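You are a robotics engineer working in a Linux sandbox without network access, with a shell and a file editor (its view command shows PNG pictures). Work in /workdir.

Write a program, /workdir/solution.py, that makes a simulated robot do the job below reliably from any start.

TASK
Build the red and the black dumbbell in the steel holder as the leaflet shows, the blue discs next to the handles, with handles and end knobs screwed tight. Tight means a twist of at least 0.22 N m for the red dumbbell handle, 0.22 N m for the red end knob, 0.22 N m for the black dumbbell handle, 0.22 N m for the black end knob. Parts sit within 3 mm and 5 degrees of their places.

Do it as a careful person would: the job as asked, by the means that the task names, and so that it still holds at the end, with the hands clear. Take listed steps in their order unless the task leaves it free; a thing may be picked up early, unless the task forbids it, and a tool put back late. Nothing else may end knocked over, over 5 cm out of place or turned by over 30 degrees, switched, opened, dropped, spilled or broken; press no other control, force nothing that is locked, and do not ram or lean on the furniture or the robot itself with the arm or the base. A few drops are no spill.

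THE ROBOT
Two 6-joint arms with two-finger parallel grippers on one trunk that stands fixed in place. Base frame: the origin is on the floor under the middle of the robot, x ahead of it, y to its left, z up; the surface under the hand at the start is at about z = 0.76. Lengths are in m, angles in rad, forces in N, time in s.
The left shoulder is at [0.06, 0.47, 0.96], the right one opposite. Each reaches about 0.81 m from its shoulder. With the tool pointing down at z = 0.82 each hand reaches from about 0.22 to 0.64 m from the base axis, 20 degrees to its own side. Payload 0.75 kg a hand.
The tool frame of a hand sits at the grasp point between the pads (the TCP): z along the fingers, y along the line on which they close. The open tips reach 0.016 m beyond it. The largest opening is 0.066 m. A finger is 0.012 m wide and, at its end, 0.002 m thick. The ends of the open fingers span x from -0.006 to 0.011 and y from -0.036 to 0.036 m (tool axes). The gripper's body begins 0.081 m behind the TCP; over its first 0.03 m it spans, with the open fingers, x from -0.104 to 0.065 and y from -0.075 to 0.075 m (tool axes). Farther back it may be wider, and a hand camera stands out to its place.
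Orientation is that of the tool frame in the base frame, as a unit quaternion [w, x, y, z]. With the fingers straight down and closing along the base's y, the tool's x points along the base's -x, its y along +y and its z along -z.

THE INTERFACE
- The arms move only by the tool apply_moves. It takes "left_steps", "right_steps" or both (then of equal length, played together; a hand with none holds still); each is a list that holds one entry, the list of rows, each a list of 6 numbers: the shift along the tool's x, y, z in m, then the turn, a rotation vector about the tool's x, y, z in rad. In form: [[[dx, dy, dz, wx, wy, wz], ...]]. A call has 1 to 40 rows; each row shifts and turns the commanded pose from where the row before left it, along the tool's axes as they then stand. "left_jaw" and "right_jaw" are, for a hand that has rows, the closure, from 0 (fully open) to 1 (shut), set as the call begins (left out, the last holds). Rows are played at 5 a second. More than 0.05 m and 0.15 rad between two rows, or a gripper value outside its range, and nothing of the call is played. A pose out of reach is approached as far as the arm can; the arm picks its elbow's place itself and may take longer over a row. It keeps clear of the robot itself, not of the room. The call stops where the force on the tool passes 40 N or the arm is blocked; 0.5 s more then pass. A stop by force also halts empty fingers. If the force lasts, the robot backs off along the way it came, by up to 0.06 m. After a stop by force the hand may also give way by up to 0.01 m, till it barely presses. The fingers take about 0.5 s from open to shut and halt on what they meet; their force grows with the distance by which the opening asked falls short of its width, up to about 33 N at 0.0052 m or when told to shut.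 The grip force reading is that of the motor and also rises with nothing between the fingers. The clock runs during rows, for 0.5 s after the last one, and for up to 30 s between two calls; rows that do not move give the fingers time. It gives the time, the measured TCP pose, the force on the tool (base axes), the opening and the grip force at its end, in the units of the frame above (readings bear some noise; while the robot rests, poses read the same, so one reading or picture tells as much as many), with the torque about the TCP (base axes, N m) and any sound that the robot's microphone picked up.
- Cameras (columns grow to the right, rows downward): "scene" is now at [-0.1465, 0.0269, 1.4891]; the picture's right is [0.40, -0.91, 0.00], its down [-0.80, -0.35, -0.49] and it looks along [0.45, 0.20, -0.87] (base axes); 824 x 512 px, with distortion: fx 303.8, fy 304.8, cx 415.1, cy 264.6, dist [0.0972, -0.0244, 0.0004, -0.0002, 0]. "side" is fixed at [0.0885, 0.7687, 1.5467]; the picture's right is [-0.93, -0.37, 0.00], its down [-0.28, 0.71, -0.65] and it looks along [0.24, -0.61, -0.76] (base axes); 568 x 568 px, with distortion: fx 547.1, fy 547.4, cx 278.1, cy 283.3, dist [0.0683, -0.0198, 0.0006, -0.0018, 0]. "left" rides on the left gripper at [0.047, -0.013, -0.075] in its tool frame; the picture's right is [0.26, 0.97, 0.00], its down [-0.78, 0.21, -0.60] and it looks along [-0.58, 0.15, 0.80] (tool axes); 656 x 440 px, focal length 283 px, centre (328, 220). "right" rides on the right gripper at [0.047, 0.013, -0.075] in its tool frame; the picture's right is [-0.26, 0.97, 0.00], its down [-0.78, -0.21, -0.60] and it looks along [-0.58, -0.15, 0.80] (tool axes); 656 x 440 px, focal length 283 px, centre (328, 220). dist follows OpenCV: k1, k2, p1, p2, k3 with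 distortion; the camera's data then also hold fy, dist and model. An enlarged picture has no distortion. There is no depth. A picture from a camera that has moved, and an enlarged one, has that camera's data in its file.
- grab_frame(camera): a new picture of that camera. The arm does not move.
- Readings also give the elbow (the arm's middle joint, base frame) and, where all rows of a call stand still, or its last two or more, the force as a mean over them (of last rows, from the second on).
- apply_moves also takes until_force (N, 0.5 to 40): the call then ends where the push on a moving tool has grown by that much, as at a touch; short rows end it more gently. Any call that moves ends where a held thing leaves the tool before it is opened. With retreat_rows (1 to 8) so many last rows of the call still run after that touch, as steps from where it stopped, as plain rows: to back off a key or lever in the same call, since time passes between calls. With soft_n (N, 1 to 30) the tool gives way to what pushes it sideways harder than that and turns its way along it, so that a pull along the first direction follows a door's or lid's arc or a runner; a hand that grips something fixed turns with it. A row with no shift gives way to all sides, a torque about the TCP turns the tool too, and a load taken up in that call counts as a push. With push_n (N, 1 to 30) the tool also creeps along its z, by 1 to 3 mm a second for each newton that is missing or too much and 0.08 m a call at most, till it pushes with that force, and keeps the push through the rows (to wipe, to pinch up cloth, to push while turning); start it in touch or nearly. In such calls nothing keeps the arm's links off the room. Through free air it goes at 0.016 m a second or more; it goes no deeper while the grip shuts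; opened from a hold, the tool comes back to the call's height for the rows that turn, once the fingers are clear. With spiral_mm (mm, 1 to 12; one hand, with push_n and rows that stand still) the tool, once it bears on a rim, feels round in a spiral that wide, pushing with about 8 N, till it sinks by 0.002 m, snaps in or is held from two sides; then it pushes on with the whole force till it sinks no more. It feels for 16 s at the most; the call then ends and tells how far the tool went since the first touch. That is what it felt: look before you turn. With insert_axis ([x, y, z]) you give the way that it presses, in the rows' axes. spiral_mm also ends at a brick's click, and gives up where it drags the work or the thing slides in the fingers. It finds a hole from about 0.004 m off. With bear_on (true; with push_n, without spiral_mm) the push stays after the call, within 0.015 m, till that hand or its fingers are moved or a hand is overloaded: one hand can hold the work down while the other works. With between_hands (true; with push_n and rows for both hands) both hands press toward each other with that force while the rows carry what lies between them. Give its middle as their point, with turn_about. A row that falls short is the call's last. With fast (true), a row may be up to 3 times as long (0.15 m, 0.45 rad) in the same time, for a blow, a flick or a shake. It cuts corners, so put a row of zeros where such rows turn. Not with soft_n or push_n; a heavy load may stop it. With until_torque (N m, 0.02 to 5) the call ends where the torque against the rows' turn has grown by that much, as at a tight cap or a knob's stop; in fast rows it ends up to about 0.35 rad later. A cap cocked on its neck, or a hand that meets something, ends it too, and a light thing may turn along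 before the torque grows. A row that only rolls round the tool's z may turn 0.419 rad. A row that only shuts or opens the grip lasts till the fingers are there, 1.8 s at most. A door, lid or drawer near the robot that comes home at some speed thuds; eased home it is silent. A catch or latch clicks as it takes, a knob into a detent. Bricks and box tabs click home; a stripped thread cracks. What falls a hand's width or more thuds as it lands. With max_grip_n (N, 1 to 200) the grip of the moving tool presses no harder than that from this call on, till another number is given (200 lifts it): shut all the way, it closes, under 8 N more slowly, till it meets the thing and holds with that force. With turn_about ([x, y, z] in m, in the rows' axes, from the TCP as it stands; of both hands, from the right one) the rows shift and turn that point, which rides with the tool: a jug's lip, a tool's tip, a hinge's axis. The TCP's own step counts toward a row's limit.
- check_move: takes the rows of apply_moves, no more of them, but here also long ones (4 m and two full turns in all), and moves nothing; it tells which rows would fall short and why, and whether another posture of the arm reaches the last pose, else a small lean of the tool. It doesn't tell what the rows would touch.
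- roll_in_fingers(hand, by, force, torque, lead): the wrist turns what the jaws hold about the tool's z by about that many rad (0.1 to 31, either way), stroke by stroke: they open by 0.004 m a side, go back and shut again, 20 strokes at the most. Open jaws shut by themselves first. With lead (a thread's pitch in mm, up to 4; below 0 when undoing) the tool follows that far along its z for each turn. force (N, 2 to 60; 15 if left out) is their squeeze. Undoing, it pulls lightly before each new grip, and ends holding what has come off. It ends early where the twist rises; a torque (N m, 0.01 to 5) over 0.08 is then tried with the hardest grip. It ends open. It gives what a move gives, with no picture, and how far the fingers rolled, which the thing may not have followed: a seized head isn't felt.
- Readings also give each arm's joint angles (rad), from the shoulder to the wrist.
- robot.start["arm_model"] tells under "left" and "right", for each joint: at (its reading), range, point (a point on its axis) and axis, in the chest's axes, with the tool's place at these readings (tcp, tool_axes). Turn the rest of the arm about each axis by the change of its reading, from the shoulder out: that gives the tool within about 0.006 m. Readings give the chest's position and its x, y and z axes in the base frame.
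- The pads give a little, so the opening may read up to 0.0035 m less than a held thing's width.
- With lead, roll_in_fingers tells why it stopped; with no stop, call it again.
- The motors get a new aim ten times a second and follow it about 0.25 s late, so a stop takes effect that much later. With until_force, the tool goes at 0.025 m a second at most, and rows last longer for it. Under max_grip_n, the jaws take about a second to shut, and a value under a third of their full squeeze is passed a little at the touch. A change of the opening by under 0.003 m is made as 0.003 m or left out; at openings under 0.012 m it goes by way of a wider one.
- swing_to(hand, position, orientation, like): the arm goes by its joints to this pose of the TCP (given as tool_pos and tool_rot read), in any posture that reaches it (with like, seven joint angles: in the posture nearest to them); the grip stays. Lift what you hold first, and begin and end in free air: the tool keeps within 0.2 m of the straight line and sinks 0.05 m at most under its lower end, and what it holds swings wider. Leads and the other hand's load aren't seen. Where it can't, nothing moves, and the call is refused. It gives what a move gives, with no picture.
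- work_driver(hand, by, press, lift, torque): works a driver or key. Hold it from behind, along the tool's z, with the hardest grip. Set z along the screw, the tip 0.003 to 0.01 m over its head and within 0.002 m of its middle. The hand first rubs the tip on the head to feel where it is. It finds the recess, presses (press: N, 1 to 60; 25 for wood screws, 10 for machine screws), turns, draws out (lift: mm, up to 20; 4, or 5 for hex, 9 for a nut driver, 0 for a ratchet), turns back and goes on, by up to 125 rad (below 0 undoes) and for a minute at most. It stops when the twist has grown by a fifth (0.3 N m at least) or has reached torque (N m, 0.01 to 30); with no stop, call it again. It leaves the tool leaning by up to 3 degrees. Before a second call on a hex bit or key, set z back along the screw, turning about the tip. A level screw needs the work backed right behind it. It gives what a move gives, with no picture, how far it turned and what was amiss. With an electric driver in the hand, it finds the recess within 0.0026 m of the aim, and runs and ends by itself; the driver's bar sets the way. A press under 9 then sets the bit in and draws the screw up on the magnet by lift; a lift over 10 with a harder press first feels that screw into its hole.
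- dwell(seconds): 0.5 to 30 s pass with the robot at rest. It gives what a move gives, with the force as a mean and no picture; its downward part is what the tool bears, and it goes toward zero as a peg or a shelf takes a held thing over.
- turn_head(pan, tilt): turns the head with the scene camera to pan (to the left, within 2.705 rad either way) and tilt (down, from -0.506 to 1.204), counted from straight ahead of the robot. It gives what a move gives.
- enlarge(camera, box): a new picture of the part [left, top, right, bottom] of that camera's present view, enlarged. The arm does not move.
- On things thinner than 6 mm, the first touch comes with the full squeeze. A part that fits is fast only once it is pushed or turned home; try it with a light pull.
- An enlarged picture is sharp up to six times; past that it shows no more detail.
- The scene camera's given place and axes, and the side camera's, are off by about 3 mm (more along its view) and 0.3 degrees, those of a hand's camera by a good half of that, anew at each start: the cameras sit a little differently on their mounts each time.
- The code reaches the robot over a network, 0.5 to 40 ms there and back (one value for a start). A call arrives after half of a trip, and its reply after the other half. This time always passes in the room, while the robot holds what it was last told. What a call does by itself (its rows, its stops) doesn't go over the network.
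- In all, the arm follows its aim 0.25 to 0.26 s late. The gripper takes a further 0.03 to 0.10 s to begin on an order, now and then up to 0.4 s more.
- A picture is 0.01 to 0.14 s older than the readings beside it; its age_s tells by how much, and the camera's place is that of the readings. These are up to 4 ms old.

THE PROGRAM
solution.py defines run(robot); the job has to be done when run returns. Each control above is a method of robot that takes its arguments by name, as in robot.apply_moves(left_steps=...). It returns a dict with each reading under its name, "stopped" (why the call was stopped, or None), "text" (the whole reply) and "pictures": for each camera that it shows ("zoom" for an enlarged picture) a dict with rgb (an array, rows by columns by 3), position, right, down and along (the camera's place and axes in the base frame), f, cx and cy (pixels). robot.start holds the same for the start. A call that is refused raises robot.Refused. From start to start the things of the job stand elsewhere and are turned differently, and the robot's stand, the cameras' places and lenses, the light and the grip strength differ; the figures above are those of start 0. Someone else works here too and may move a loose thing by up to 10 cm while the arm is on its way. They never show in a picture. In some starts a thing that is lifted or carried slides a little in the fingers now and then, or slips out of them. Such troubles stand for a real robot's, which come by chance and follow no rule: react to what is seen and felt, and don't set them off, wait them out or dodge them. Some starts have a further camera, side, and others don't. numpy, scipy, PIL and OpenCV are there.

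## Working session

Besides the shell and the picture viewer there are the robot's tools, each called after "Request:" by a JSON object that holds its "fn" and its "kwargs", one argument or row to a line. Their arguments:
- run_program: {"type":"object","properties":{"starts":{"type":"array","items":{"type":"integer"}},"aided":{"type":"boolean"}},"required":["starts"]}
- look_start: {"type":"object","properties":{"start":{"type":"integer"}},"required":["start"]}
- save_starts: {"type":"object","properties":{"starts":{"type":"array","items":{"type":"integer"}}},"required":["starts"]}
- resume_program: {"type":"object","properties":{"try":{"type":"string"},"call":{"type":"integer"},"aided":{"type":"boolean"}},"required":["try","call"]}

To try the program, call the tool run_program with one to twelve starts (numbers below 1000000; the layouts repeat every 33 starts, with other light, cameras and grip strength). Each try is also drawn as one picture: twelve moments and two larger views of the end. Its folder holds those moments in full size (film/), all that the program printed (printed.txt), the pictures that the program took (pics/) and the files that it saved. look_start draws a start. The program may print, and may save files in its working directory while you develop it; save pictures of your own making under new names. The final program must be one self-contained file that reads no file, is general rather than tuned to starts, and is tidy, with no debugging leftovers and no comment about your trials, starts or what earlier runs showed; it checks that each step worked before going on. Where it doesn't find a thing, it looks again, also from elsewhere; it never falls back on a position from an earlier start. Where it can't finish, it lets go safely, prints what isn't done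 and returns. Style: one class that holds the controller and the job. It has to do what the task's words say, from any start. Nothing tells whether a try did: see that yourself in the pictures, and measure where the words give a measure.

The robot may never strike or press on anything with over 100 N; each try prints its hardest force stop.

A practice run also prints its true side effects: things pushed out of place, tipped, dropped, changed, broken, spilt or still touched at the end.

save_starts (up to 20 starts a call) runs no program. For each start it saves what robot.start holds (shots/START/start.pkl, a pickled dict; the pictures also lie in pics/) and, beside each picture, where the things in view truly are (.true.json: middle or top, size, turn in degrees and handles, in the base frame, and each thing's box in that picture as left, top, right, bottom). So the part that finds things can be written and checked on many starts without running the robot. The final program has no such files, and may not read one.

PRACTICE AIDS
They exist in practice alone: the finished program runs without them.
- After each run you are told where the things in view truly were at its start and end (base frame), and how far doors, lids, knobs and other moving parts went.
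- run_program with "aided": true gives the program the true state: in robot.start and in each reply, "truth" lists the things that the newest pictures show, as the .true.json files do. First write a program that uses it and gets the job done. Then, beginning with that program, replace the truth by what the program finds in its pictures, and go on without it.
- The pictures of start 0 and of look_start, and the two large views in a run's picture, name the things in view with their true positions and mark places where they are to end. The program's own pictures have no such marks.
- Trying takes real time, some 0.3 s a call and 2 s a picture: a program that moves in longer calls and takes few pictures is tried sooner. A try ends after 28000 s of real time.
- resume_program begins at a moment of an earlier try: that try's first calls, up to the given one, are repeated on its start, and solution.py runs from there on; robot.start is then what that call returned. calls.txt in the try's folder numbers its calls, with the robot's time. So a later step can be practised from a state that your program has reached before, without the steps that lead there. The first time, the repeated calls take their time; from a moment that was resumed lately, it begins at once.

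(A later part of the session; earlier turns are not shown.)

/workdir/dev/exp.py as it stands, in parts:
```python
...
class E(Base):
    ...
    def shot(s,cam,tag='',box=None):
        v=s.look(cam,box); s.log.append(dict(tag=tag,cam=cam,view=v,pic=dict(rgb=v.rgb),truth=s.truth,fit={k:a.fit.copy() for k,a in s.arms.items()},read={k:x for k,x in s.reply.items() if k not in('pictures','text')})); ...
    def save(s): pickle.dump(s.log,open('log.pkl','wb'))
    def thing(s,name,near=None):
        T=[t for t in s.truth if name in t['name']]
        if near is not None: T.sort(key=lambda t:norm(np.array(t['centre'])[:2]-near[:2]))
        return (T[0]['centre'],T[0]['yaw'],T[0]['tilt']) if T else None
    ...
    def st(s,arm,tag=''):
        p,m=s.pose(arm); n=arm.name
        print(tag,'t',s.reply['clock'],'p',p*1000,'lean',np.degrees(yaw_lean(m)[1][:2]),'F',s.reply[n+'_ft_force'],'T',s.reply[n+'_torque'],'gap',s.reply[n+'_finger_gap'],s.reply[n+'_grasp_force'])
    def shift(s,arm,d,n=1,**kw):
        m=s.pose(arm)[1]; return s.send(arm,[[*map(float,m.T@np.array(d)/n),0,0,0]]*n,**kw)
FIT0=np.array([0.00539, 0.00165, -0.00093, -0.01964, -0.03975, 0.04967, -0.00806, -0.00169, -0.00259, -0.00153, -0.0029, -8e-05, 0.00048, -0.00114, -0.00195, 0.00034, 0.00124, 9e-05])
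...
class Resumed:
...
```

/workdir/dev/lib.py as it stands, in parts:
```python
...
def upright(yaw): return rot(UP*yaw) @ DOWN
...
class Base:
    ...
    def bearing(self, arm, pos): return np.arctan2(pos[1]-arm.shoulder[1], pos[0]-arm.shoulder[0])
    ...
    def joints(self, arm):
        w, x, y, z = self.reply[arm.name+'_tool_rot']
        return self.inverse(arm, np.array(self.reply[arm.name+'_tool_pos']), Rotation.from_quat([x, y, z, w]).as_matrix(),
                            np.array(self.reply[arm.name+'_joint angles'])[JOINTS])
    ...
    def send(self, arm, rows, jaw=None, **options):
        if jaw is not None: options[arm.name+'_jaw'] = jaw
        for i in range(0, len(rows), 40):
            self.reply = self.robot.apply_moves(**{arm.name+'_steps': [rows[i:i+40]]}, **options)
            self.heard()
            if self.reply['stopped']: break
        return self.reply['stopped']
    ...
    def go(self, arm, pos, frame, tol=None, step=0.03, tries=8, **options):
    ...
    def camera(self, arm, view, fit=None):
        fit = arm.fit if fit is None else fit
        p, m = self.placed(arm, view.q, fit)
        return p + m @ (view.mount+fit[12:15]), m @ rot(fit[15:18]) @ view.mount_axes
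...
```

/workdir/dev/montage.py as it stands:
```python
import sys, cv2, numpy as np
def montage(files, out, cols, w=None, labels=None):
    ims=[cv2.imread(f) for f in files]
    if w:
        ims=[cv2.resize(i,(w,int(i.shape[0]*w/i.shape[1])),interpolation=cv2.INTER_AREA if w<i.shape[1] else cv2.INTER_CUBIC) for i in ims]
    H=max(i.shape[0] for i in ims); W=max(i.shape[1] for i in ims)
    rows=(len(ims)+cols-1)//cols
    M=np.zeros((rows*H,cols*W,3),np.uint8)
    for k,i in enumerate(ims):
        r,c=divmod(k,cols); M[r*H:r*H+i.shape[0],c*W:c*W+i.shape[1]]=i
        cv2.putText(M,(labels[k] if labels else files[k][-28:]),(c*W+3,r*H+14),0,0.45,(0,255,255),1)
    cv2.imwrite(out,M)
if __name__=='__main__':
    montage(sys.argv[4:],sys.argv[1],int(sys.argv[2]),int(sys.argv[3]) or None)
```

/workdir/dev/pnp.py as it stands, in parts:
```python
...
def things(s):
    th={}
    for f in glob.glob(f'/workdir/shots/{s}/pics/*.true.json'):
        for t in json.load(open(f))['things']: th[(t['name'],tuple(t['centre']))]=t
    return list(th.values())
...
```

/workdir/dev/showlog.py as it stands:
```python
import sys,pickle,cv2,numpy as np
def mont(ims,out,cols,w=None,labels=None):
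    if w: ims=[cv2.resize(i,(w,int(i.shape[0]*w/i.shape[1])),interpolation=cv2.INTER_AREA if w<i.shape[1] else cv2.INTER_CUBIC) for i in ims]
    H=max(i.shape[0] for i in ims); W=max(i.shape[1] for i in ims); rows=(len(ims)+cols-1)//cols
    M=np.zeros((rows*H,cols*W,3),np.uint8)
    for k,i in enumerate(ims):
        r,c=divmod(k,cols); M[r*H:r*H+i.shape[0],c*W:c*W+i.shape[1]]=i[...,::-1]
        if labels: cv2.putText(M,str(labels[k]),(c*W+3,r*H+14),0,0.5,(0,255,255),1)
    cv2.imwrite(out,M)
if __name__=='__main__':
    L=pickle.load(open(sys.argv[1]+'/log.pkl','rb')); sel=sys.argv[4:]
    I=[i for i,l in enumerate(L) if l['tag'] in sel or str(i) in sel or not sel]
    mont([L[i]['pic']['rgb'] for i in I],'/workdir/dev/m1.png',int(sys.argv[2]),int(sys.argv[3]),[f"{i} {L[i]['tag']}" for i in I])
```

Request:
{"fn": "resume_program", "kwargs": {
  "try": "012_start0",
  "call": 104,
  "aided": true
}}

```text
start 0: the program ran to its end; ended at 358 s after 22 calls; force stops 0; side effects: none; picture: runs/014_start0/film.png
truly, at the start (base frame, m): steel dumbbell holder middle [0.366, 0.149, 0.77], turned 8.0 degrees; red dumbbell end middle [0.441, 0.45, 0.809], turned -87.0 degrees; small weight disc middle [0.277, 0.53, 0.771], turned -87.0 degrees; middle weight disc middle [0.365, -0.115, 0.773], turned -90.0 degrees; large weight disc middle [0.365, 0.358, 0.774], turned -87.0 degrees; large weight disc middle [0.285, -0.027, 0.774], turned -90.0 degrees; middle weight disc middle [0.285, -0.203, 0.773], turned -90.0 degrees; small weight disc middle [0.281, 0.442, 0.771], turned -87.0 degrees; black dumbbell end middle [0.445, -0.115, 0.809], turned -90.0 degrees; small weight disc middle [0.365, -0.203, 0.771], turned -90.0 degrees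; middle weight disc middle [0.361, 0.446, 0.773], turned -87.0 degrees; large weight disc middle [0.285, 0.354, 0.774], turned -87.0 degrees; large weight disc middle [0.285, -0.115, 0.774], turned -90.0 degrees; middle weight disc middle [0.357, 0.534, 0.773], turned -87.0 degrees; small weight disc middle [0.365, -0.027, 0.771], turned -90.0 degrees; red dumbbell handle middle [0.437, 0.538, 0.86], turned -87.0 degrees
truly, at the end (base frame, m): steel dumbbell holder middle [0.366, 0.149, 0.77], turned 8.0 degrees; red dumbbell end middle [0.423, 0.157, 0.817], turned -112.0 degrees; small weight disc middle [0.277, 0.53, 0.771], turned -87.0 degrees; middle weight disc middle [0.365, -0.115, 0.773], turned -90.0 degrees; large weight disc middle [0.422, 0.157, 0.837], turned -113.0 degrees; large weight disc middle [0.285, -0.027, 0.774], turned -90.0 degrees; middle weight disc middle [0.285, -0.203, 0.773], turned -90.0 degrees; small weight disc middle [0.423, 0.157, 0.801], turned -114.0 degrees; black dumbbell end middle [0.445, -0.115, 0.809], turned -90.0 degrees; small weight disc middle [0.365, -0.203, 0.771], turned -90.0 degrees; middle weight disc middle [0.423, 0.157, 0.818], turned -114.0 degrees; large weight disc middle [0.285, 0.354, 0.774], turned -87.0 degrees; large weight disc middle [0.285, -0.115, 0.774], turned -90.0 degrees; middle weight disc middle [0.357, 0.534, 0.773], turned -87.0 degrees; small weight disc middle [0.365, -0.027, 0.771], turned -90.0 degrees; red dumbbell handle middle [0.423, 0.157, 0.947], turned -33.0 degrees
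[[-0.91  0.42 -0.  ]
 [ 0.42  0.91 -0.  ]
 [-0.   -0.   -1.  ]]
    a ([0.422, 0.157, 0.959], -112.0, 5) ([0.423, 0.157, 0.817], -111.0, 0)
{'name': 'red dumbbell handle', 'centre': [0.422, 0.157, 0.959], 'size': [0.04, 0.04, 0.191], 'yaw': -112.0, 'tilt': 5, 'foot_top_z': [0.862, 1.056]}
 t 170.3 p [416.37 159.42 988.61] lean [-0.14 -0.02] F [1.0, -0.5, -1.3] T [0.04, 0.1, -0.04] gap 0.0393 33.3
    b ([0.418, 0.159, 0.959], -112.0, 3) ([0.423, 0.157, 0.817], -111.0, 0)
 t 171.3 p [417.48 159.32 984.5 ] lean [-0.11  0.09] F [1.2, -0.6, -1.3] T [-0.01, 0.05, -0.01] gap 0.0393 33.2
    c ([0.418, 0.159, 0.955], -112.0, 3) ([0.423, 0.157, 0.817], -111.0, 0)
 t 172.3 p [417.28 159.21 980.62] lean [-0.14 -0.02] F [1.1, -1.8, -1.3] T [0.02, 0.05, -0.04] gap 0.0393 32.6
    c ([0.418, 0.159, 0.951], -112.0, 3) ([0.423, 0.157, 0.817], -111.0, 0)
 t 173.3 p [417.19 159.51 977.72] lean [-0.15 -0.02] F [2.8, -2.9, 4.7] T [0.08, 0.17, -0.05] gap 0.0393 33.1
    c ([0.418, 0.159, 0.949], -112.0, 3) ([0.423, 0.157, 0.817], -111.0, 0)
 t 174.2 p [420.49 159.2  977.48] lean [-0.61 -0.96] F [6.6, -4.4, 8.4] T [0.01, 0.12, 0.0] gap 0.0393 33.2
    c ([0.421, 0.159, 0.948], -112.0, 1) ([0.423, 0.158, 0.817], -111.0, 1)
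   >> ['fingers rolled: 3.281', 'strokes: 5', 'stopped: the arm has no room for the strokes']
 t 230.2 p [418.19 159.66 974.64] lean [ 0.38 -0.25] F [1.9, -1.6, 0.3] T [-0.07, -0.04, 0.13] gap 0.0396 12.5
    r ([0.421, 0.159, 0.947], 62.0, 1) ([0.422, 0.158, 0.817], -112.0, 1)
   >> ['fingers rolled: 0.75', 'strokes: 3']
 t 293.7 p [414.35 159.41 969.06] lean [ 1.77 -0.88] F [-0.6, 0.7, -1.0] T [-0.03, -0.03, -0.01] gap 0.0657 0.1
    r ([0.423, 0.157, 0.947], 20.0, 0) ([0.423, 0.157, 0.817], -112.0, 0)
   >> ['fingers rolled: 0.942', 'strokes: 3']
 t 357.8 p [411.62 157.63 967.76] lean [ 2.3  -1.07] F [-1.0, 0.4, -0.4] T [-0.04, -0.04, 0.07] gap 0.066 0.1
    r ([0.423, 0.157, 0.947], -33.0, 0) ([0.423, 0.157, 0.817], -112.0, 0)
```

```bash
cd /workdir; python3 dev/showlog.py runs/014_start0 6 300 a b c r; cat runs/014_start0/calls.txt | tail -12
```

```text
115 172.3 s apply_moves
116 172.3 s enlarge
117 173.3 s apply_moves
118 173.3 s enlarge
119 174.2 s apply_moves
120 174.3 s enlarge
121 230.2 s roll_in_fingers
122 230.2 s enlarge
123 293.7 s roll_in_fingers
124 293.7 s enlarge
125 357.8 s roll_in_fingers
126 357.8 s enlarge
```

View /workdir/dev/m1.png

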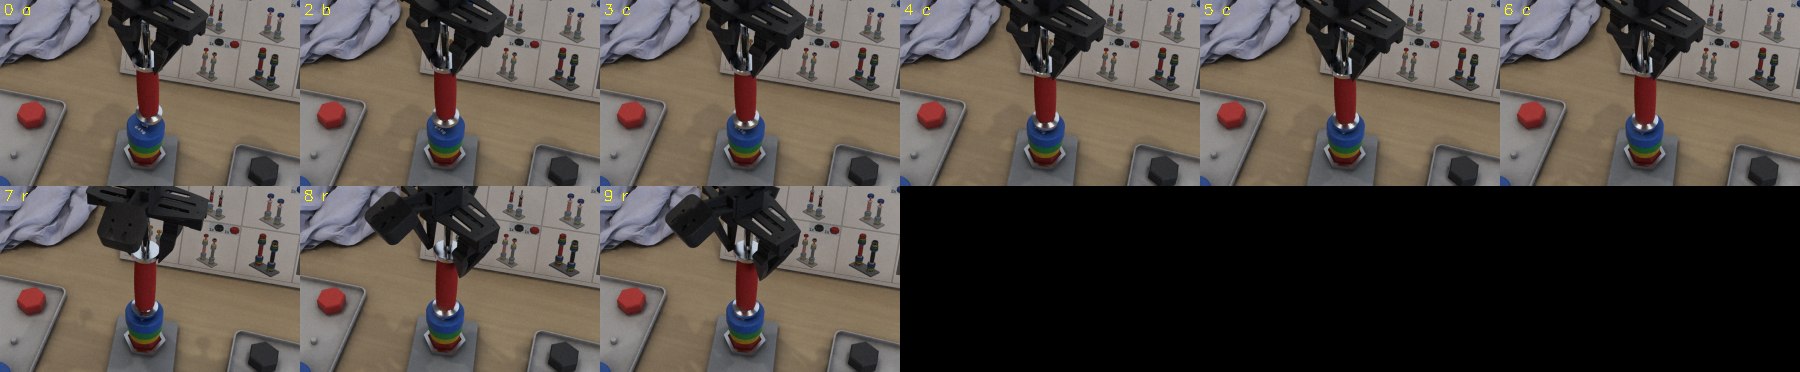

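```bash
cd /workdir; cat > solution.py <<'EOF'
import sys; sys.path.insert(0,'/workdir/dev')
from exp import *
def run(robot):
    robot=Resumed(robot,0); e=E(robot); L=e.L; L.fit=FIT0
    def tr(tag):
        e.shot('scene',tag,[400,250,460,350]); print('   ',tag,e.thing('red dumbbell handle'),e.thing('red dumbbell end'),e.thing('holder')[1], 'q6 %.1f'%np.degrees(e.joints(L)[5]))
    try:
        e.send(L,[[0]*6]*3,jaw=0); e.shift(L,[0,0,0.004]); tr('open')
        b=e.bearing(L,[0.423,0.157]); z=0.978
        for k in range(5):
            R=upright(b+2.6)
            e.go(L,[0.423,0.157,z],R); e.go(L,[0.423,0.157,z],R,tol=0.0015,tries=3); e.st(L,'start')
            e.send(L,[[0]*6]*4,jaw=1); e.st(L,'shut')
            for j in range(2):
                s=e.send(L,[[0,0,0.2*0.0015/6.283,0,0,0.2]]*13,until_torque=0.35); e.st(L,' turned'); tr('r')
                if s: break
            if s:
                for tq in (0.35,0.5,0.7,1.0):
                    s=e.send(L,[[0,0,0,0,0,0.03]]*12,until_torque=tq); e.st(L,' tight'); tr('r')
                e.send(L,[[0]*6]*3,jaw=0); break
            e.send(L,[[0]*6]*3,jaw=0); z-=0.001
    finally: e.save()
EOF
```

```text
(no output)
```

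Request:
{"fn": "resume_program", "kwargs": {
  "try": "014_start0",
  "call": 120,
  "aided": true
}}

```text
start 0: the program ran to its end; ended at 266 s after 52 calls; force stops 0; side effects: none; picture: runs/015_start0/film.png
truly, at the start (base frame, m): steel dumbbell holder middle [0.366, 0.149, 0.77], turned 8.0 degrees; red dumbbell end middle [0.441, 0.45, 0.809], turned -87.0 degrees; small weight disc middle [0.277, 0.53, 0.771], turned -87.0 degrees; middle weight disc middle [0.365, -0.115, 0.773], turned -90.0 degrees; large weight disc middle [0.365, 0.358, 0.774], turned -87.0 degrees; large weight disc middle [0.285, -0.027, 0.774], turned -90.0 degrees; middle weight disc middle [0.285, -0.203, 0.773], turned -90.0 degrees; small weight disc middle [0.281, 0.442, 0.771], turned -87.0 degrees; black dumbbell end middle [0.445, -0.115, 0.809], turned -90.0 degrees; small weight disc middle [0.365, -0.203, 0.771], turned -90.0 degrees; middle weight disc middle [0.361, 0.446, 0.773], turned -87.0 degrees; large weight disc middle [0.285, 0.354, 0.774], turned -87.0 degrees; large weight disc middle [0.285, -0.115, 0.774], turned -90.0 degrees; middle weight disc middle [0.357, 0.534, 0.773], turned -87.0 degrees; small weight disc middle [0.365, -0.027, 0.771], turned -90.0 degrees; red dumbbell handle middle [0.437, 0.538, 0.86], turned -87.0 degrees
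truly, at the end (base frame, m): steel dumbbell holder middle [0.366, 0.149, 0.77], turned 8.0 degrees; red dumbbell end middle [0.423, 0.157, 0.817], turned -115.0 degrees; small weight disc middle [0.277, 0.53, 0.771], turned -87.0 degrees; middle weight disc middle [0.365, -0.115, 0.773], turned -90.0 degrees; large weight disc middle [0.423, 0.157, 0.837], turned -115.0 degrees; large weight disc middle [0.285, -0.027, 0.774], turned -90.0 degrees; middle weight disc middle [0.285, -0.203, 0.773], turned -90.0 degrees; small weight disc middle [0.424, 0.157, 0.801], turned -117.0 degrees; black dumbbell end middle [0.445, -0.115, 0.809], turned -90.0 degrees; small weight disc middle [0.365, -0.203, 0.771], turned -90.0 degrees; middle weight disc middle [0.423, 0.157, 0.818], turned -116.0 degrees; large weight disc middle [0.285, 0.354, 0.774], turned -87.0 degrees; large weight disc middle [0.285, -0.115, 0.774], turned -90.0 degrees; middle weight disc middle [0.357, 0.534, 0.773], turned -87.0 degrees; small weight disc middle [0.365, -0.027, 0.771], turned -90.0 degrees; red dumbbell handle middle [0.423, 0.157, 0.943], turned -137.0 degrees
.08, -0.06] gap 0.066 0.1
shut t 225.7 p [422.68 157.41 976.95] lean [-0.09 -0.15] F [1.0, -0.7, 0.2] T [0.14, 0.02, -0.02] gap 0.0389 33.4
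 turned t 228.9 p [422.39 157.5  976.42] lean [ 0.09 -0.07] F [-5.5, 5.3, -7.3] T [-0.14, -0.05, 0.07] gap 0.0393 33.0
    r ([0.423, 0.158, 0.944], -136.0, 0) ([0.423, 0.157, 0.817], -115.0, 0) 8.0 q6 -2.8
 turned t 232.1 p [421.77 156.37 975.54] lean [ 0.16 -0.15] F [-4.5, 2.7, -7.1] T [-0.16, -0.03, 0.1] gap 0.0393 33.3
    r ([0.423, 0.157, 0.944], 75.0, 0) ([0.423, 0.157, 0.817], -115.0, 0) 8.0 q6 -151.8
start t 245.6 p [424.18 156.5  976.6 ] lean [-0.3  -0.43] F [1.4, -1.0, 1.9] T [-0.03, -0.03, 0.04] gap 0.066 0.1
shut t 247.1 p [423.57 156.07 975.5 ] lean [-0.05 -0.47] F [1.2, -1.1, 5.6] T [-0.07, -0.09, 0.08] gap 0.0389 32.9
 turned t 250.2 p [422.38 155.99 975.04] lean [-0.05 -0.13] F [1.3, -0.4, 6.2] T [-0.06, 0.26, 0.12] gap 0.0389 32.7
    r ([0.423, 0.156, 0.943], -74.0, 0) ([0.423, 0.157, 0.817], -115.0, 0) 8.0 q6 -3.3
   >> ['stopped in row 7 (left hand): the torque grew by the amount asked; the commanded pose is now the measured one']
 turned t 252.2 p [423.19 156.99 974.24] lean [ 0.1  -0.17] F [0.3, 0.8, 0.2] T [-0.05, 0.01, -0.54] gap 0.0393 33.1
    r ([0.423, 0.157, 0.943], -131.0, 0) ([0.423, 0.157, 0.817], -109.0, 0) 8.0 q6 -66.3
   >> ['stopped in row 6 (left hand): the torque grew by the amount asked; the commanded pose is now the measured one']
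 tight t 254.9 p [423.29 157.1  974.25] lean [-0.09 -0.15] F [-1.0, 1.1, 0.5] T [-0.19, -0.05, 0.05] gap 0.0393 33.5
    r ([0.424, 0.157, 0.943], -137.0, 0) ([0.423, 0.157, 0.817], -115.0, 0) 8.0 q6 -72.3
   >> ['stopped in row 3 (left hand): the torque grew by the amount asked; the commanded pose is now the measured one']
 tight t 256.0 p [423.19 157.01 974.35] lean [-0.23 -0.13] F [-0.4, 1.2, -0.7] T [-0.18, -0.04, -0.18] gap 0.0393 32.8
    r ([0.423, 0.157, 0.943], -136.0, 0) ([0.423, 0.157, 0.817], -114.0, 0) 8.0 q6 -73.1
   >> ['stopped in row 12 (left hand): the torque grew by the amount asked; the commanded pose is now the measured one']
 tight t 260.6 p [423.6  157.43 974.33] lean [-0.34  0.05] F [-2.1, 1.5, 0.3] T [-0.2, -0.02, -0.03] gap 0.0389 32.7
    r ([0.423, 0.157, 0.943], -137.0, 0) ([0.423, 0.157, 0.817], -115.0, 0) 8.0 q6 -91.5
 tight t 264.7 p [427.04 160.78 974.49] lean [-0.43 -0.3 ] F [0.3, 0.4, -1.6] T [-0.13, -0.08, 0.64] gap 0.0386 32.1
    r ([0.423, 0.157, 0.943], -137.0, 0) ([0.423, 0.157, 0.817], -115.0, 0) 8.0 q6 -110.4
```

```bash
cd /workdir; head -24 runs/015_start0/printed.txt; ls runs/015_start0; tail -3 runs/015_start0/calls.txt
```

```text
    open ([0.423, 0.157, 0.948], -112.0, 0) ([0.423, 0.157, 0.817], -111.0, 0) 8.0 q6 12.5
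start t 183.3 p [423.78 157.6  976.65] lean [ 0.15 -0.2 ] F [7.1, -5.5, 1.7] T [-0.03, 0.06, -0.07] gap 0.066 0.1
shut t 184.9 p [423.28 157.71 976.72] lean [ 0.13 -0.04] F [4.6, -4.9, -0.2] T [-0.02, -0.25, -0.08] gap 0.0389 33.0
 turned t 188.0 p [421.89 158.01 976.04] lean [-0.06 -0.13] F [3.5, -4.2, 0.7] T [-0.17, -0.01, 0.09] gap 0.0389 33.1
    r ([0.422, 0.158, 0.947], 100.0, 0) ([0.423, 0.158, 0.817], -112.0, 0) 8.0 q6 -2.4
 turned t 191.2 p [421.79 157.69 975.16] lean [-0.08 -0.24] F [1.6, -2.9, -0.1] T [-0.27, -0.12, 0.09] gap 0.0389 33.0
    r ([0.423, 0.158, 0.947], -49.0, 0) ([0.423, 0.158, 0.817], -112.0, 0) 8.0 q6 -151.3
start t 203.9 p [421.59 158.61 975.15] lean [0.42 0.32] F [-4.2, 3.3, -1.7] T [-0.02, -0.09, 0.08] gap 0.066 0.0
shut t 205.4 p [422.09 158.31 975.12] lean [0.57 0.5 ] F [-2.7, 4.3, 0.6] T [0.1, 0.04, 0.05] gap 0.0393 33.2
 turned t 208.5 p [423.1  157.81 974.36] lean [0.48 0.27] F [-0.9, 1.7, -1.1] T [0.16, -0.01, 0.11] gap 0.0393 32.6
    r ([0.422, 0.159, 0.946], 162.0, 1) ([0.423, 0.158, 0.817], -113.0, 1) 8.0 q6 -3.3
 turned t 211.7 p [422.07 156.17 973.86] lean [0.45 0.27] F [-1.2, 2.5, -0.9] T [0.06, -0.05, 0.11] gap 0.0393 33.4
    r ([0.424, 0.156, 0.945], 13.0, 0) ([0.423, 0.157, 0.817], -113.0, 0) 8.0 q6 -152.3
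start t 224.2 p [423.29 157.71 976.03] lean [-0.02 -0.06] F [0.2, 0.8, -2.7] T [0.01, 0.08, -0.06] gap 0.066 0.1
shut t 225.7 p [422.68 157.41 976.95] lean [-0.09 -0.15] F [1.0, -0.7, 0.2] T [0.14, 0.02, -0.02] gap 0.0389 33.4
 turned t 228.9 p [422.39 157.5  976.42] lean [ 0.09 -0.07] F [-5.5, 5.3, -7.3] T [-0.14, -0.05, 0.07] gap 0.0393 33.0
    r ([0.423, 0.158, 0.944], -136.0, 0) ([0.423, 0.157, 0.817], -115.0, 0) 8.0 q6 -2.8
 turned t 232.1 p [421.77 156.37 975.54] lean [ 0.16 -0.15] F [-4.5, 2.7, -7.1] T [-0.16, -0.03, 0.1] gap 0.0393 33.3
    r ([0.423, 0.157, 0.944], 75.0, 0) ([0.423, 0.157, 0.817], -115.0, 0) 8.0 q6 -151.8
start t 245.6 p [424.18 156.5  976.6 ] lean [-0.3  -0.43] F [1.4, -1.0, 1.9] T [-0.03, -0.03, 0.04] gap 0.066 0.1
shut t 247.1 p [423.57 156.07 975.5 ] lean [-0.05 -0.47] F [1.2, -1.1, 5.6] T [-0.07, -0.09, 0.08] gap 0.0389 32.9
 turned t 250.2 p [422.38 155.99 975.04] lean [-0.05 -0.13] F [1.3, -0.4, 6.2] T [-0.06, 0.26, 0.12] gap 0.0389 32.7
    r ([0.423, 0.156, 0.943], -74.0, 0) ([0.423, 0.157, 0.817], -115.0, 0) 8.0 q6 -3.3
   >> ['stopped in row 7 (left hand): the torque grew by the amount asked; the commanded pose is now the measured one']
calls.txt
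film
film.png
log.pkl
pics
printed.txt
solution.py
170 264.7 s apply_moves
171 264.7 s enlarge
172 266.1 s apply_moves
```

```bash
cd /workdir
cat > dev/stats.py <<'EOF'
import sys; sys.path.insert(0,'/workdir/dev')
import numpy as np,pickle,pnp
st=pickle.load(open('/workdir/shots/0/start.pkl','rb')); print(np.degrees(st['arm_model']['left']['range']).round(), st['arm_model']['left']['axis'])
SL,SR=np.array([.06,.47]),np.array([.06,-.47]); n=np.linalg.norm
for s in range(33):
    T=pnp.things(s); H=[t for t in T if 'holder' in t['name']][0]; h=np.array(H['centre'][:2]); a=np.radians(H['yaw']); u=np.array([np.cos(a),np.sin(a)])
    N=SL if h[1]>0 else SR
    D=[t for t in T if 'disc' in t['name']]; D.sort(key=lambda t:max(n(t['centre'][:2]-SL),n(t['centre'][:2]-SR)))
    tw=[h+u*.058,h-u*.058]; p=np.array(D[0]['centre'][:2]); d=(p-N)/n(p-N)
    print(s,H['centre'][:2],H['yaw'],'r',[round(n(t-N),3) for t in tw],'ped',[(t['name'][0],t['centre'][:2],round(max(n(t['centre'][:2]-SL),n(t['centre'][:2]-SR)),3)) for t in D[:2]],'tower-ped %.3f'%min(n(t-p) for t in tw),'line %.3f'%min(abs(d[0]*(t-N)[1]-d[1]*(t-N)[0]) for t in tw),len(D))
EOF
python3 dev/stats.py; python3 dev/montage.py dev/m1.png 5 380 $(for i in 1 2 3 4 5 7 9 11 13 15 17 19 22 26 30; do ls shots/$i/pics/*scene.png; done)
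```

```text
[[-175.  175.]
 [-104.   70.]
 [   0.    0.]
 [   2.  178.]
 [-175.  175.]
 [-105.  126.]
 [-175.  175.]] [[0.0, 0.0, -1.0], [0.6073, 0.7945, 0.0], [0.0, 0.0, 0.0], [0.6073, 0.7945, 0.0], [-0.7893, 0.6033, -0.1143], [0.6073, 0.7945, -0.0001], [0.0169, -0.0128, 0.9998]]
0 [0.366, 0.149] 8.0 r [np.float64(0.48), np.float64(0.412)] ped [('l', [0.285, -0.027], np.float64(0.546)), ('s', [0.365, -0.027], np.float64(0.583))] tower-ped 0.170 line 0.091 12
1 [0.352, 0.156] 150.0 r [np.float64(0.374), np.float64(0.485)] ped [('l', [0.285, -0.027], np.float64(0.546)), ('s', [0.365, -0.027], np.float64(0.583))] tower-ped 0.194 line 0.103 12
2 [0.393, 0.188] -19.0 r [np.float64(0.491), np.float64(0.383)] ped [('l', [0.285, -0.027], np.float64(0.546)), ('s', [0.365, -0.027], np.float64(0.583))] tower-ped 0.240 line 0.145 12
3 [0.438, 0.164] 40.0 r [np.float64(0.501), np.float64(0.479)] ped [('l', [0.335, -0.027], np.float64(0.568)), ('s', [0.415, -0.027], np.float64(0.611))] tower-ped 0.164 line 0.126 12
4 [0.386, -0.136] -150.0 r [np.float64(0.411), np.float64(0.523)] ped [('l', [0.285, 0.047], np.float64(0.564)), ('l', [0.365, 0.047], np.float64(0.6))] tower-ped 0.216 line 0.131 12
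5 [0.328, -0.144] -81.0 r [np.float64(0.386), np.float64(0.463)] ped [('l', [0.285, 0.047], np.float64(0.564)), ('l', [0.365, 0.047], np.float64(0.6))] tower-ped 0.138 line 0.084 12
6 [0.352, 0.154] 161.0 r [np.float64(0.38), np.float64(0.482)] ped [('l', [0.285, -0.027], np.float64(0.546)), ('s', [0.365, -0.027], np.float64(0.583))] tower-ped 0.200 line 0.094 12
7 [0.409, 0.153] -98.0 r [np.float64(0.506), np.float64(0.441)] ped [('l', [0.285, -0.027], np.float64(0.546)), ('s', [0.365, -0.027], np.float64(0.583))] tower-ped 0.169 line 0.156 12
8 [0.365, 0.155] 137.0 r [np.float64(0.381), np.float64(0.496)] ped [('l', [0.285, -0.027], np.float64(0.546)), ('s', [0.365, -0.027], np.float64(0.583))] tower-ped 0.188 line 0.126 12
9 [0.345, 0.17] -161.0 r [np.float64(0.393), np.float64(0.441)] ped [('l', [0.285, -0.027], np.float64(0.546)), ('s', [0.365, -0.027], np.float64(0.583))] tower-ped 0.178 line 0.078 12
10 [0.397, 0.156] 84.0 r [np.float64(0.428), np.float64(0.498)] ped [('l', [0.285, -0.027], np.float64(0.546)), ('s', [0.365, -0.027], np.float64(0.583))] tower-ped 0.164 line 0.148 12
11 [0.328, -0.139] 86.0 r [np.float64(0.475), np.float64(0.38)] ped [('l', [0.285, 0.047], np.float64(0.564)), ('l', [0.365, 0.047], np.float64(0.6))] tower-ped 0.137 line 0.094 12
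12 [0.341, 0.093] 160.0 r [np.float64(0.423), np.float64(0.52)] ped [('l', [0.285, -0.077], np.float64(0.591)), ('s', [0.365, -0.077], np.float64(0.626))] tower-ped 0.186 line 0.074 12
13 [0.381, 0.216] -75.0 r [np.float64(0.457), np.float64(0.364)] ped [('l', [0.335, 0.023], np.float64(0.565)), ('l', [0.335, -0.065], np.float64(0.602))] tower-ped 0.150 line 0.124 12
14 [0.375, 0.164] 53.0 r [np.float64(0.436), np.float64(0.45)] ped [('l', [0.285, -0.027], np.float64(0.546)), ('s', [0.365, -0.027], np.float64(0.583))] tower-ped 0.155 line 0.110 12
15 [0.413, 0.158] 96.0 r [np.float64(0.43), np.float64(0.515)] ped [('l', [0.285, -0.027], np.float64(0.546)), ('s', [0.365, -0.027], np.float64(0.583))] tower-ped 0.185 line 0.175 12
16 [0.415, 0.135] 9.0 r [np.float64(0.526), np.float64(0.455)] ped [('l', [0.289, -0.041], np.float64(0.56)), ('s', [0.369, -0.047], np.float64(0.602))] tower-ped 0.181 line 0.131 12
17 [0.401, 0.21] -166.0 r [np.float64(0.395), np.float64(0.467)] ped [('l', [0.335, 0.023], np.float64(0.565)), ('l', [0.335, -0.065], np.float64(0.602))] tower-ped 0.173 line 0.099 12
18 [0.404, 0.143] 10.0 r [np.float64(0.511), np.float64(0.443)] ped [('l', [0.288, -0.031], np.float64(0.55)), ('s', [0.368, -0.033], np.float64(0.59))] tower-ped 0.174 line 0.121 12
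19 [0.459, 0.186] 152.0 r [np.float64(0.432), np.float64(0.547)] ped [('l', [0.335, 0.023], np.float64(0.565)), ('l', [0.335, -0.065], np.float64(0.602))] tower-ped 0.204 line 0.162 12
20 [0.378, 0.152] -100.0 r [np.float64(0.485), np.float64(0.419)] ped [('l', [0.285, -0.027], np.float64(0.546)), ('s', [0.365, -0.027], np.float64(0.583))] tower-ped 0.147 line 0.126 12
21 [0.403, 0.233] -105.0 r [np.float64(0.44), np.float64(0.401)] ped [('l', [0.335, 0.023], np.float64(0.565)), ('l', [0.335, -0.065], np.float64(0.602))] tower-ped 0.163 line 0.126 12
22 [0.335, 0.154] -91.0 r [np.float64(0.464), np.float64(0.378)] ped [('l', [0.285, -0.027], np.float64(0.546)), ('s', [0.365, -0.027], np.float64(0.583))] tower-ped 0.132 line 0.095 12
23 [0.403, 0.174] -114.0 r [np.float64(0.473), np.float64(0.44)] ped [('l', [0.285, -0.027], np.float64(0.546)), ('s', [0.365, -0.027], np.float64(0.583))] tower-ped 0.176 line 0.147 12
24 [0.378, 0.146] -27.0 r [np.float64(0.509), np.float64(0.399)] ped [('l', [0.285, -0.027], np.float64(0.546)), ('s', [0.365, -0.027], np.float64(0.583))] tower-ped 0.204 line 0.120 12
25 [0.41, -0.169] 13.0 r [np.float64(0.514), np.float64(0.411)] ped [('l', [0.282, 0.078], np.float64(0.591)), ('l', [0.362, 0.078], np.float64(0.626))] tower-ped 0.270 line 0.164 12
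26 [0.451, 0.169] 165.0 r [np.float64(0.44), np.float64(0.547)] ped [('l', [0.335, 0.023], np.float64(0.565)), ('l', [0.335, -0.065], np.float64(0.602))] tower-ped 0.172 line 0.135 12
27 [0.44, 0.147] -29.0 r [np.float64(0.556), np.float64(0.442)] ped [('l', [0.335, -0.027], np.float64(0.568)), ('s', [0.415, -0.027], np.float64(0.611))] tower-ped 0.209 line 0.145 12
28 [0.403, 0.257] 171.0 r [np.float64(0.351), np.float64(0.458)] ped [('l', [0.335, 0.023], np.float64(0.565)), ('l', [0.335, -0.065], np.float64(0.602))] tower-ped 0.243 line 0.136 12
29 [0.349, -0.149] 65.0 r [np.float64(0.488), np.float64(0.377)] ped [('l', [0.285, 0.047], np.float64(0.564)), ('l', [0.365, 0.047], np.float64(0.6))] tower-ped 0.169 line 0.135 12
30 [0.37, -0.126] 150.0 r [np.float64(0.455), np.float64(0.479)] ped [('l', [0.285, 0.047], np.float64(0.564)), ('l', [0.365, 0.047], np.float64(0.6))] tower-ped 0.148 line 0.089 12
31 [0.412, 0.189] 168.0 r [np.float64(0.399), np.float64(0.503)] ped [('l', [0.335, 0.023], np.float64(0.565)), ('l', [0.335, -0.065], np.float64(0.602))] tower-ped 0.179 line 0.111 12
32 [0.352, 0.172] 144.0 r [np.float64(0.36), np.float64(0.475)] ped [('l', [0.285, -0.027], np.float64(0.546)), ('s', [0.365, -0.027], np.float64(0.583))] tower-ped 0.200 line 0.114 12
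```

View /workdir/dev/m1.png

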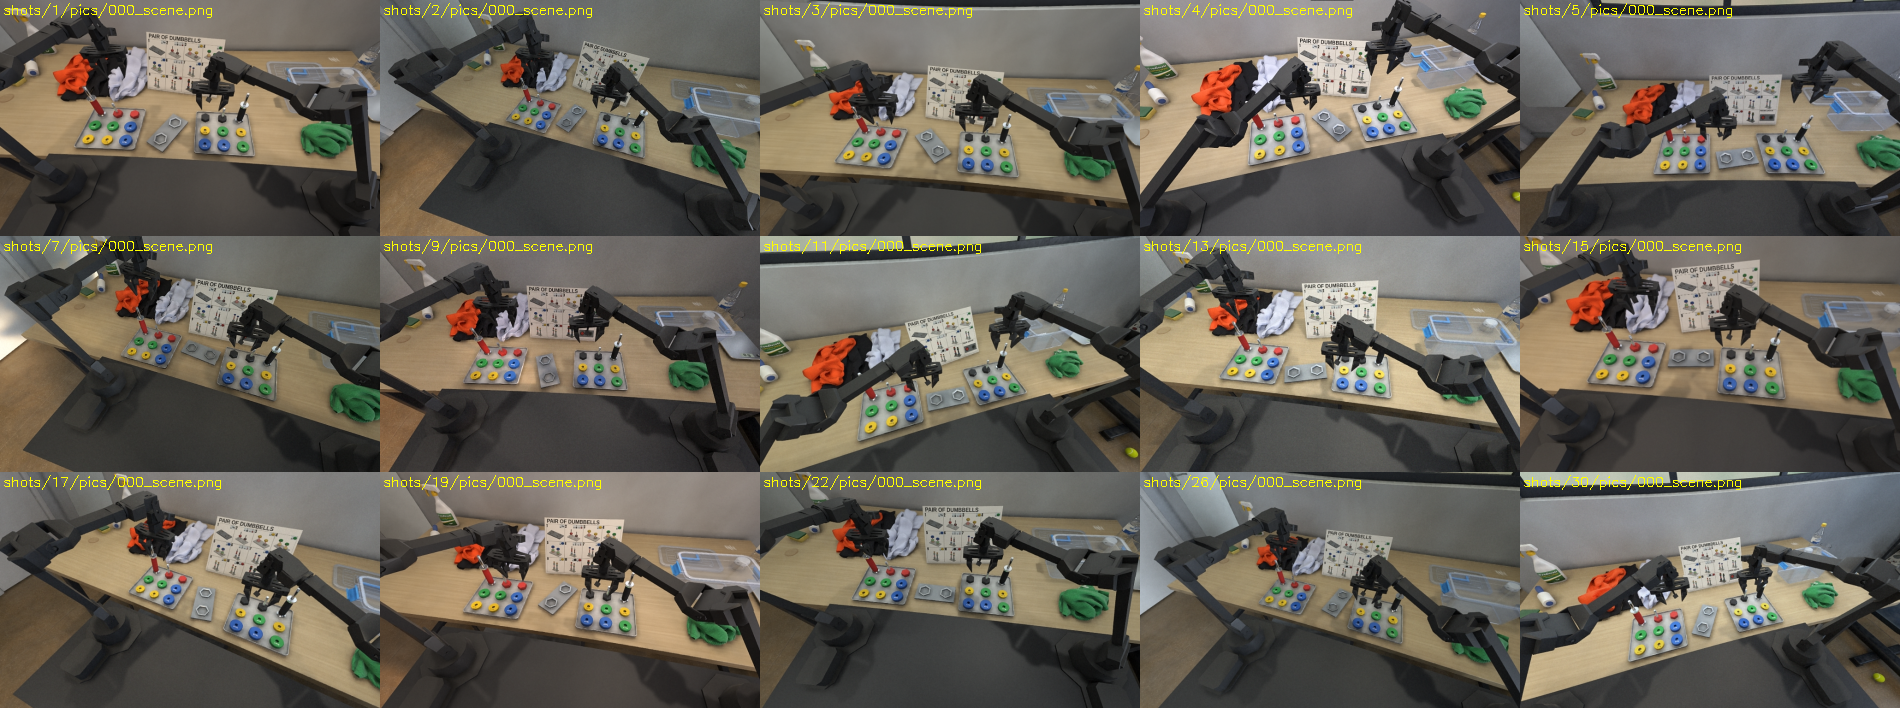

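```bash
cd /workdir; cat > solution.py <<'EOF'
import sys; sys.path.insert(0,'/workdir/dev')
from exp import *
def zoom(e,A,X,size,tag):
    v=e.lastv; v.q=e.joints(A); C,R=e.camera(A,v); d=(np.array(X)-C)@R; u=np.array([v.cx,v.cy])+v.f*d[:2]/d[2]
    w,h=size,int(size*440/656); l=int(np.clip(u[0]-w/2,0,656-w)); t=int(np.clip(u[1]-h/2,0,440-h))
    return e.shot(A.name,tag,[l,t,l+w,t+h])
def run(robot):
    e=E(robot); L=e.L; L.fit=FIT0
    try:
        e.go(e.R,[0.30,-0.62,1.10],upright(0))
        e.lastv=e.shot('left','w')
        e.shot('left','f',[190,105,300,179]); e.shot('left','f',[370,150,480,224])
        for X,size,ds in (([0.445,0.362,0.775],200,0.13),([0.441,0.45,0.81],300,0.13),([0.365,0.358,0.775],200,0.13),([0.281,0.442,0.772],200,0.13),([0.361,0.446,0.772],200,0.13),([0.366,0.149,0.775],420,0.13)):
            for off,yaw in ((0.12,0),(0.0,-0.0)):
                R=upright(yaw); p=np.array([X[0],X[1],0.93 if X[1]<0.4 else 0.99])+R[:,0]*off*(1 if X[0]>0.35 else 0.3)
                e.go(L,p,R); e.send(L,[[0]*6]); zoom(e,L,X,size,'z')
        e.go(L,[0.3,0.45,1.0],upright(0)); e.go(L,[0.3,0.53,0.92],upright(0)); e.send(L,[[0]*6]); e.shot('left','hd'); zoom(e,L,[0.437,0.538,0.86],400,'hd')
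        e.go(L,[0.3,0.53,1.1],upright(0)); e.go(L,[0.30,0.62,1.10],upright(0))
        robot.turn_head(pan=0.0,tilt=0.9); e.shot('scene','s')
    finally: e.save()
EOF
```

```text
(no output)
```

Request:
{"fn": "run_program", "kwargs": {
  "starts": [0],
  "aided": true
}}

```text
start 0: the program ran to its end; ended at 43 s after 49 calls; force stops 0; side effects: none; picture: runs/016_start0/film.png
truly, at the start (base frame, m): steel dumbbell holder middle [0.366, 0.149, 0.77], turned 8.0 degrees; red dumbbell end middle [0.441, 0.45, 0.809], turned -87.0 degrees; small weight disc middle [0.277, 0.53, 0.771], turned -87.0 degrees; middle weight disc middle [0.365, -0.115, 0.773], turned -90.0 degrees; large weight disc middle [0.365, 0.358, 0.774], turned -87.0 degrees; large weight disc middle [0.285, -0.027, 0.774], turned -90.0 degrees; middle weight disc middle [0.285, -0.203, 0.773], turned -90.0 degrees; small weight disc middle [0.281, 0.442, 0.771], turned -87.0 degrees; black dumbbell end middle [0.445, -0.115, 0.809], turned -90.0 degrees; small weight disc middle [0.365, -0.203, 0.771], turned -90.0 degrees; middle weight disc middle [0.361, 0.446, 0.773], turned -87.0 degrees; large weight disc middle [0.285, 0.354, 0.774], turned -87.0 degrees; large weight disc middle [0.285, -0.115, 0.774], turned -90.0 degrees; middle weight disc middle [0.357, 0.534, 0.773], turned -87.0 degrees; small weight disc middle [0.365, -0.027, 0.771], turned -90.0 degrees; red dumbbell handle middle [0.437, 0.538, 0.86], turned -87.0 degrees
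truly, at the end (base frame, m): steel dumbbell holder middle [0.366, 0.149, 0.77], turned 8.0 degrees; red dumbbell end middle [0.441, 0.45, 0.809], turned -87.0 degrees; small weight disc middle [0.277, 0.53, 0.771], turned -87.0 degrees; middle weight disc middle [0.365, -0.115, 0.773], turned -90.0 degrees; large weight disc middle [0.365, 0.358, 0.774], turned -87.0 degrees; large weight disc middle [0.285, -0.027, 0.774], turned -90.0 degrees; middle weight disc middle [0.285, -0.203, 0.773], turned -90.0 degrees; small weight disc middle [0.281, 0.442, 0.771], turned -87.0 degrees; black dumbbell end middle [0.445, -0.115, 0.809], turned -90.0 degrees; small weight disc middle [0.365, -0.203, 0.771], turned -90.0 degrees; middle weight disc middle [0.361, 0.446, 0.773], turned -87.0 degrees; large weight disc middle [0.285, 0.354, 0.774], turned -87.0 degrees; large weight disc middle [0.285, -0.115, 0.774], turned -90.0 degrees; middle weight disc middle [0.357, 0.534, 0.773], turned -87.0 degrees; small weight disc middle [0.365, -0.027, 0.771], turned -90.0 degrees; red dumbbell handle middle [0.437, 0.538, 0.86], turned -87.0 degrees
```

```bash
cd /workdir; python3 dev/showlog.py runs/016_start0 4 490
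```

```text
(no output)
```

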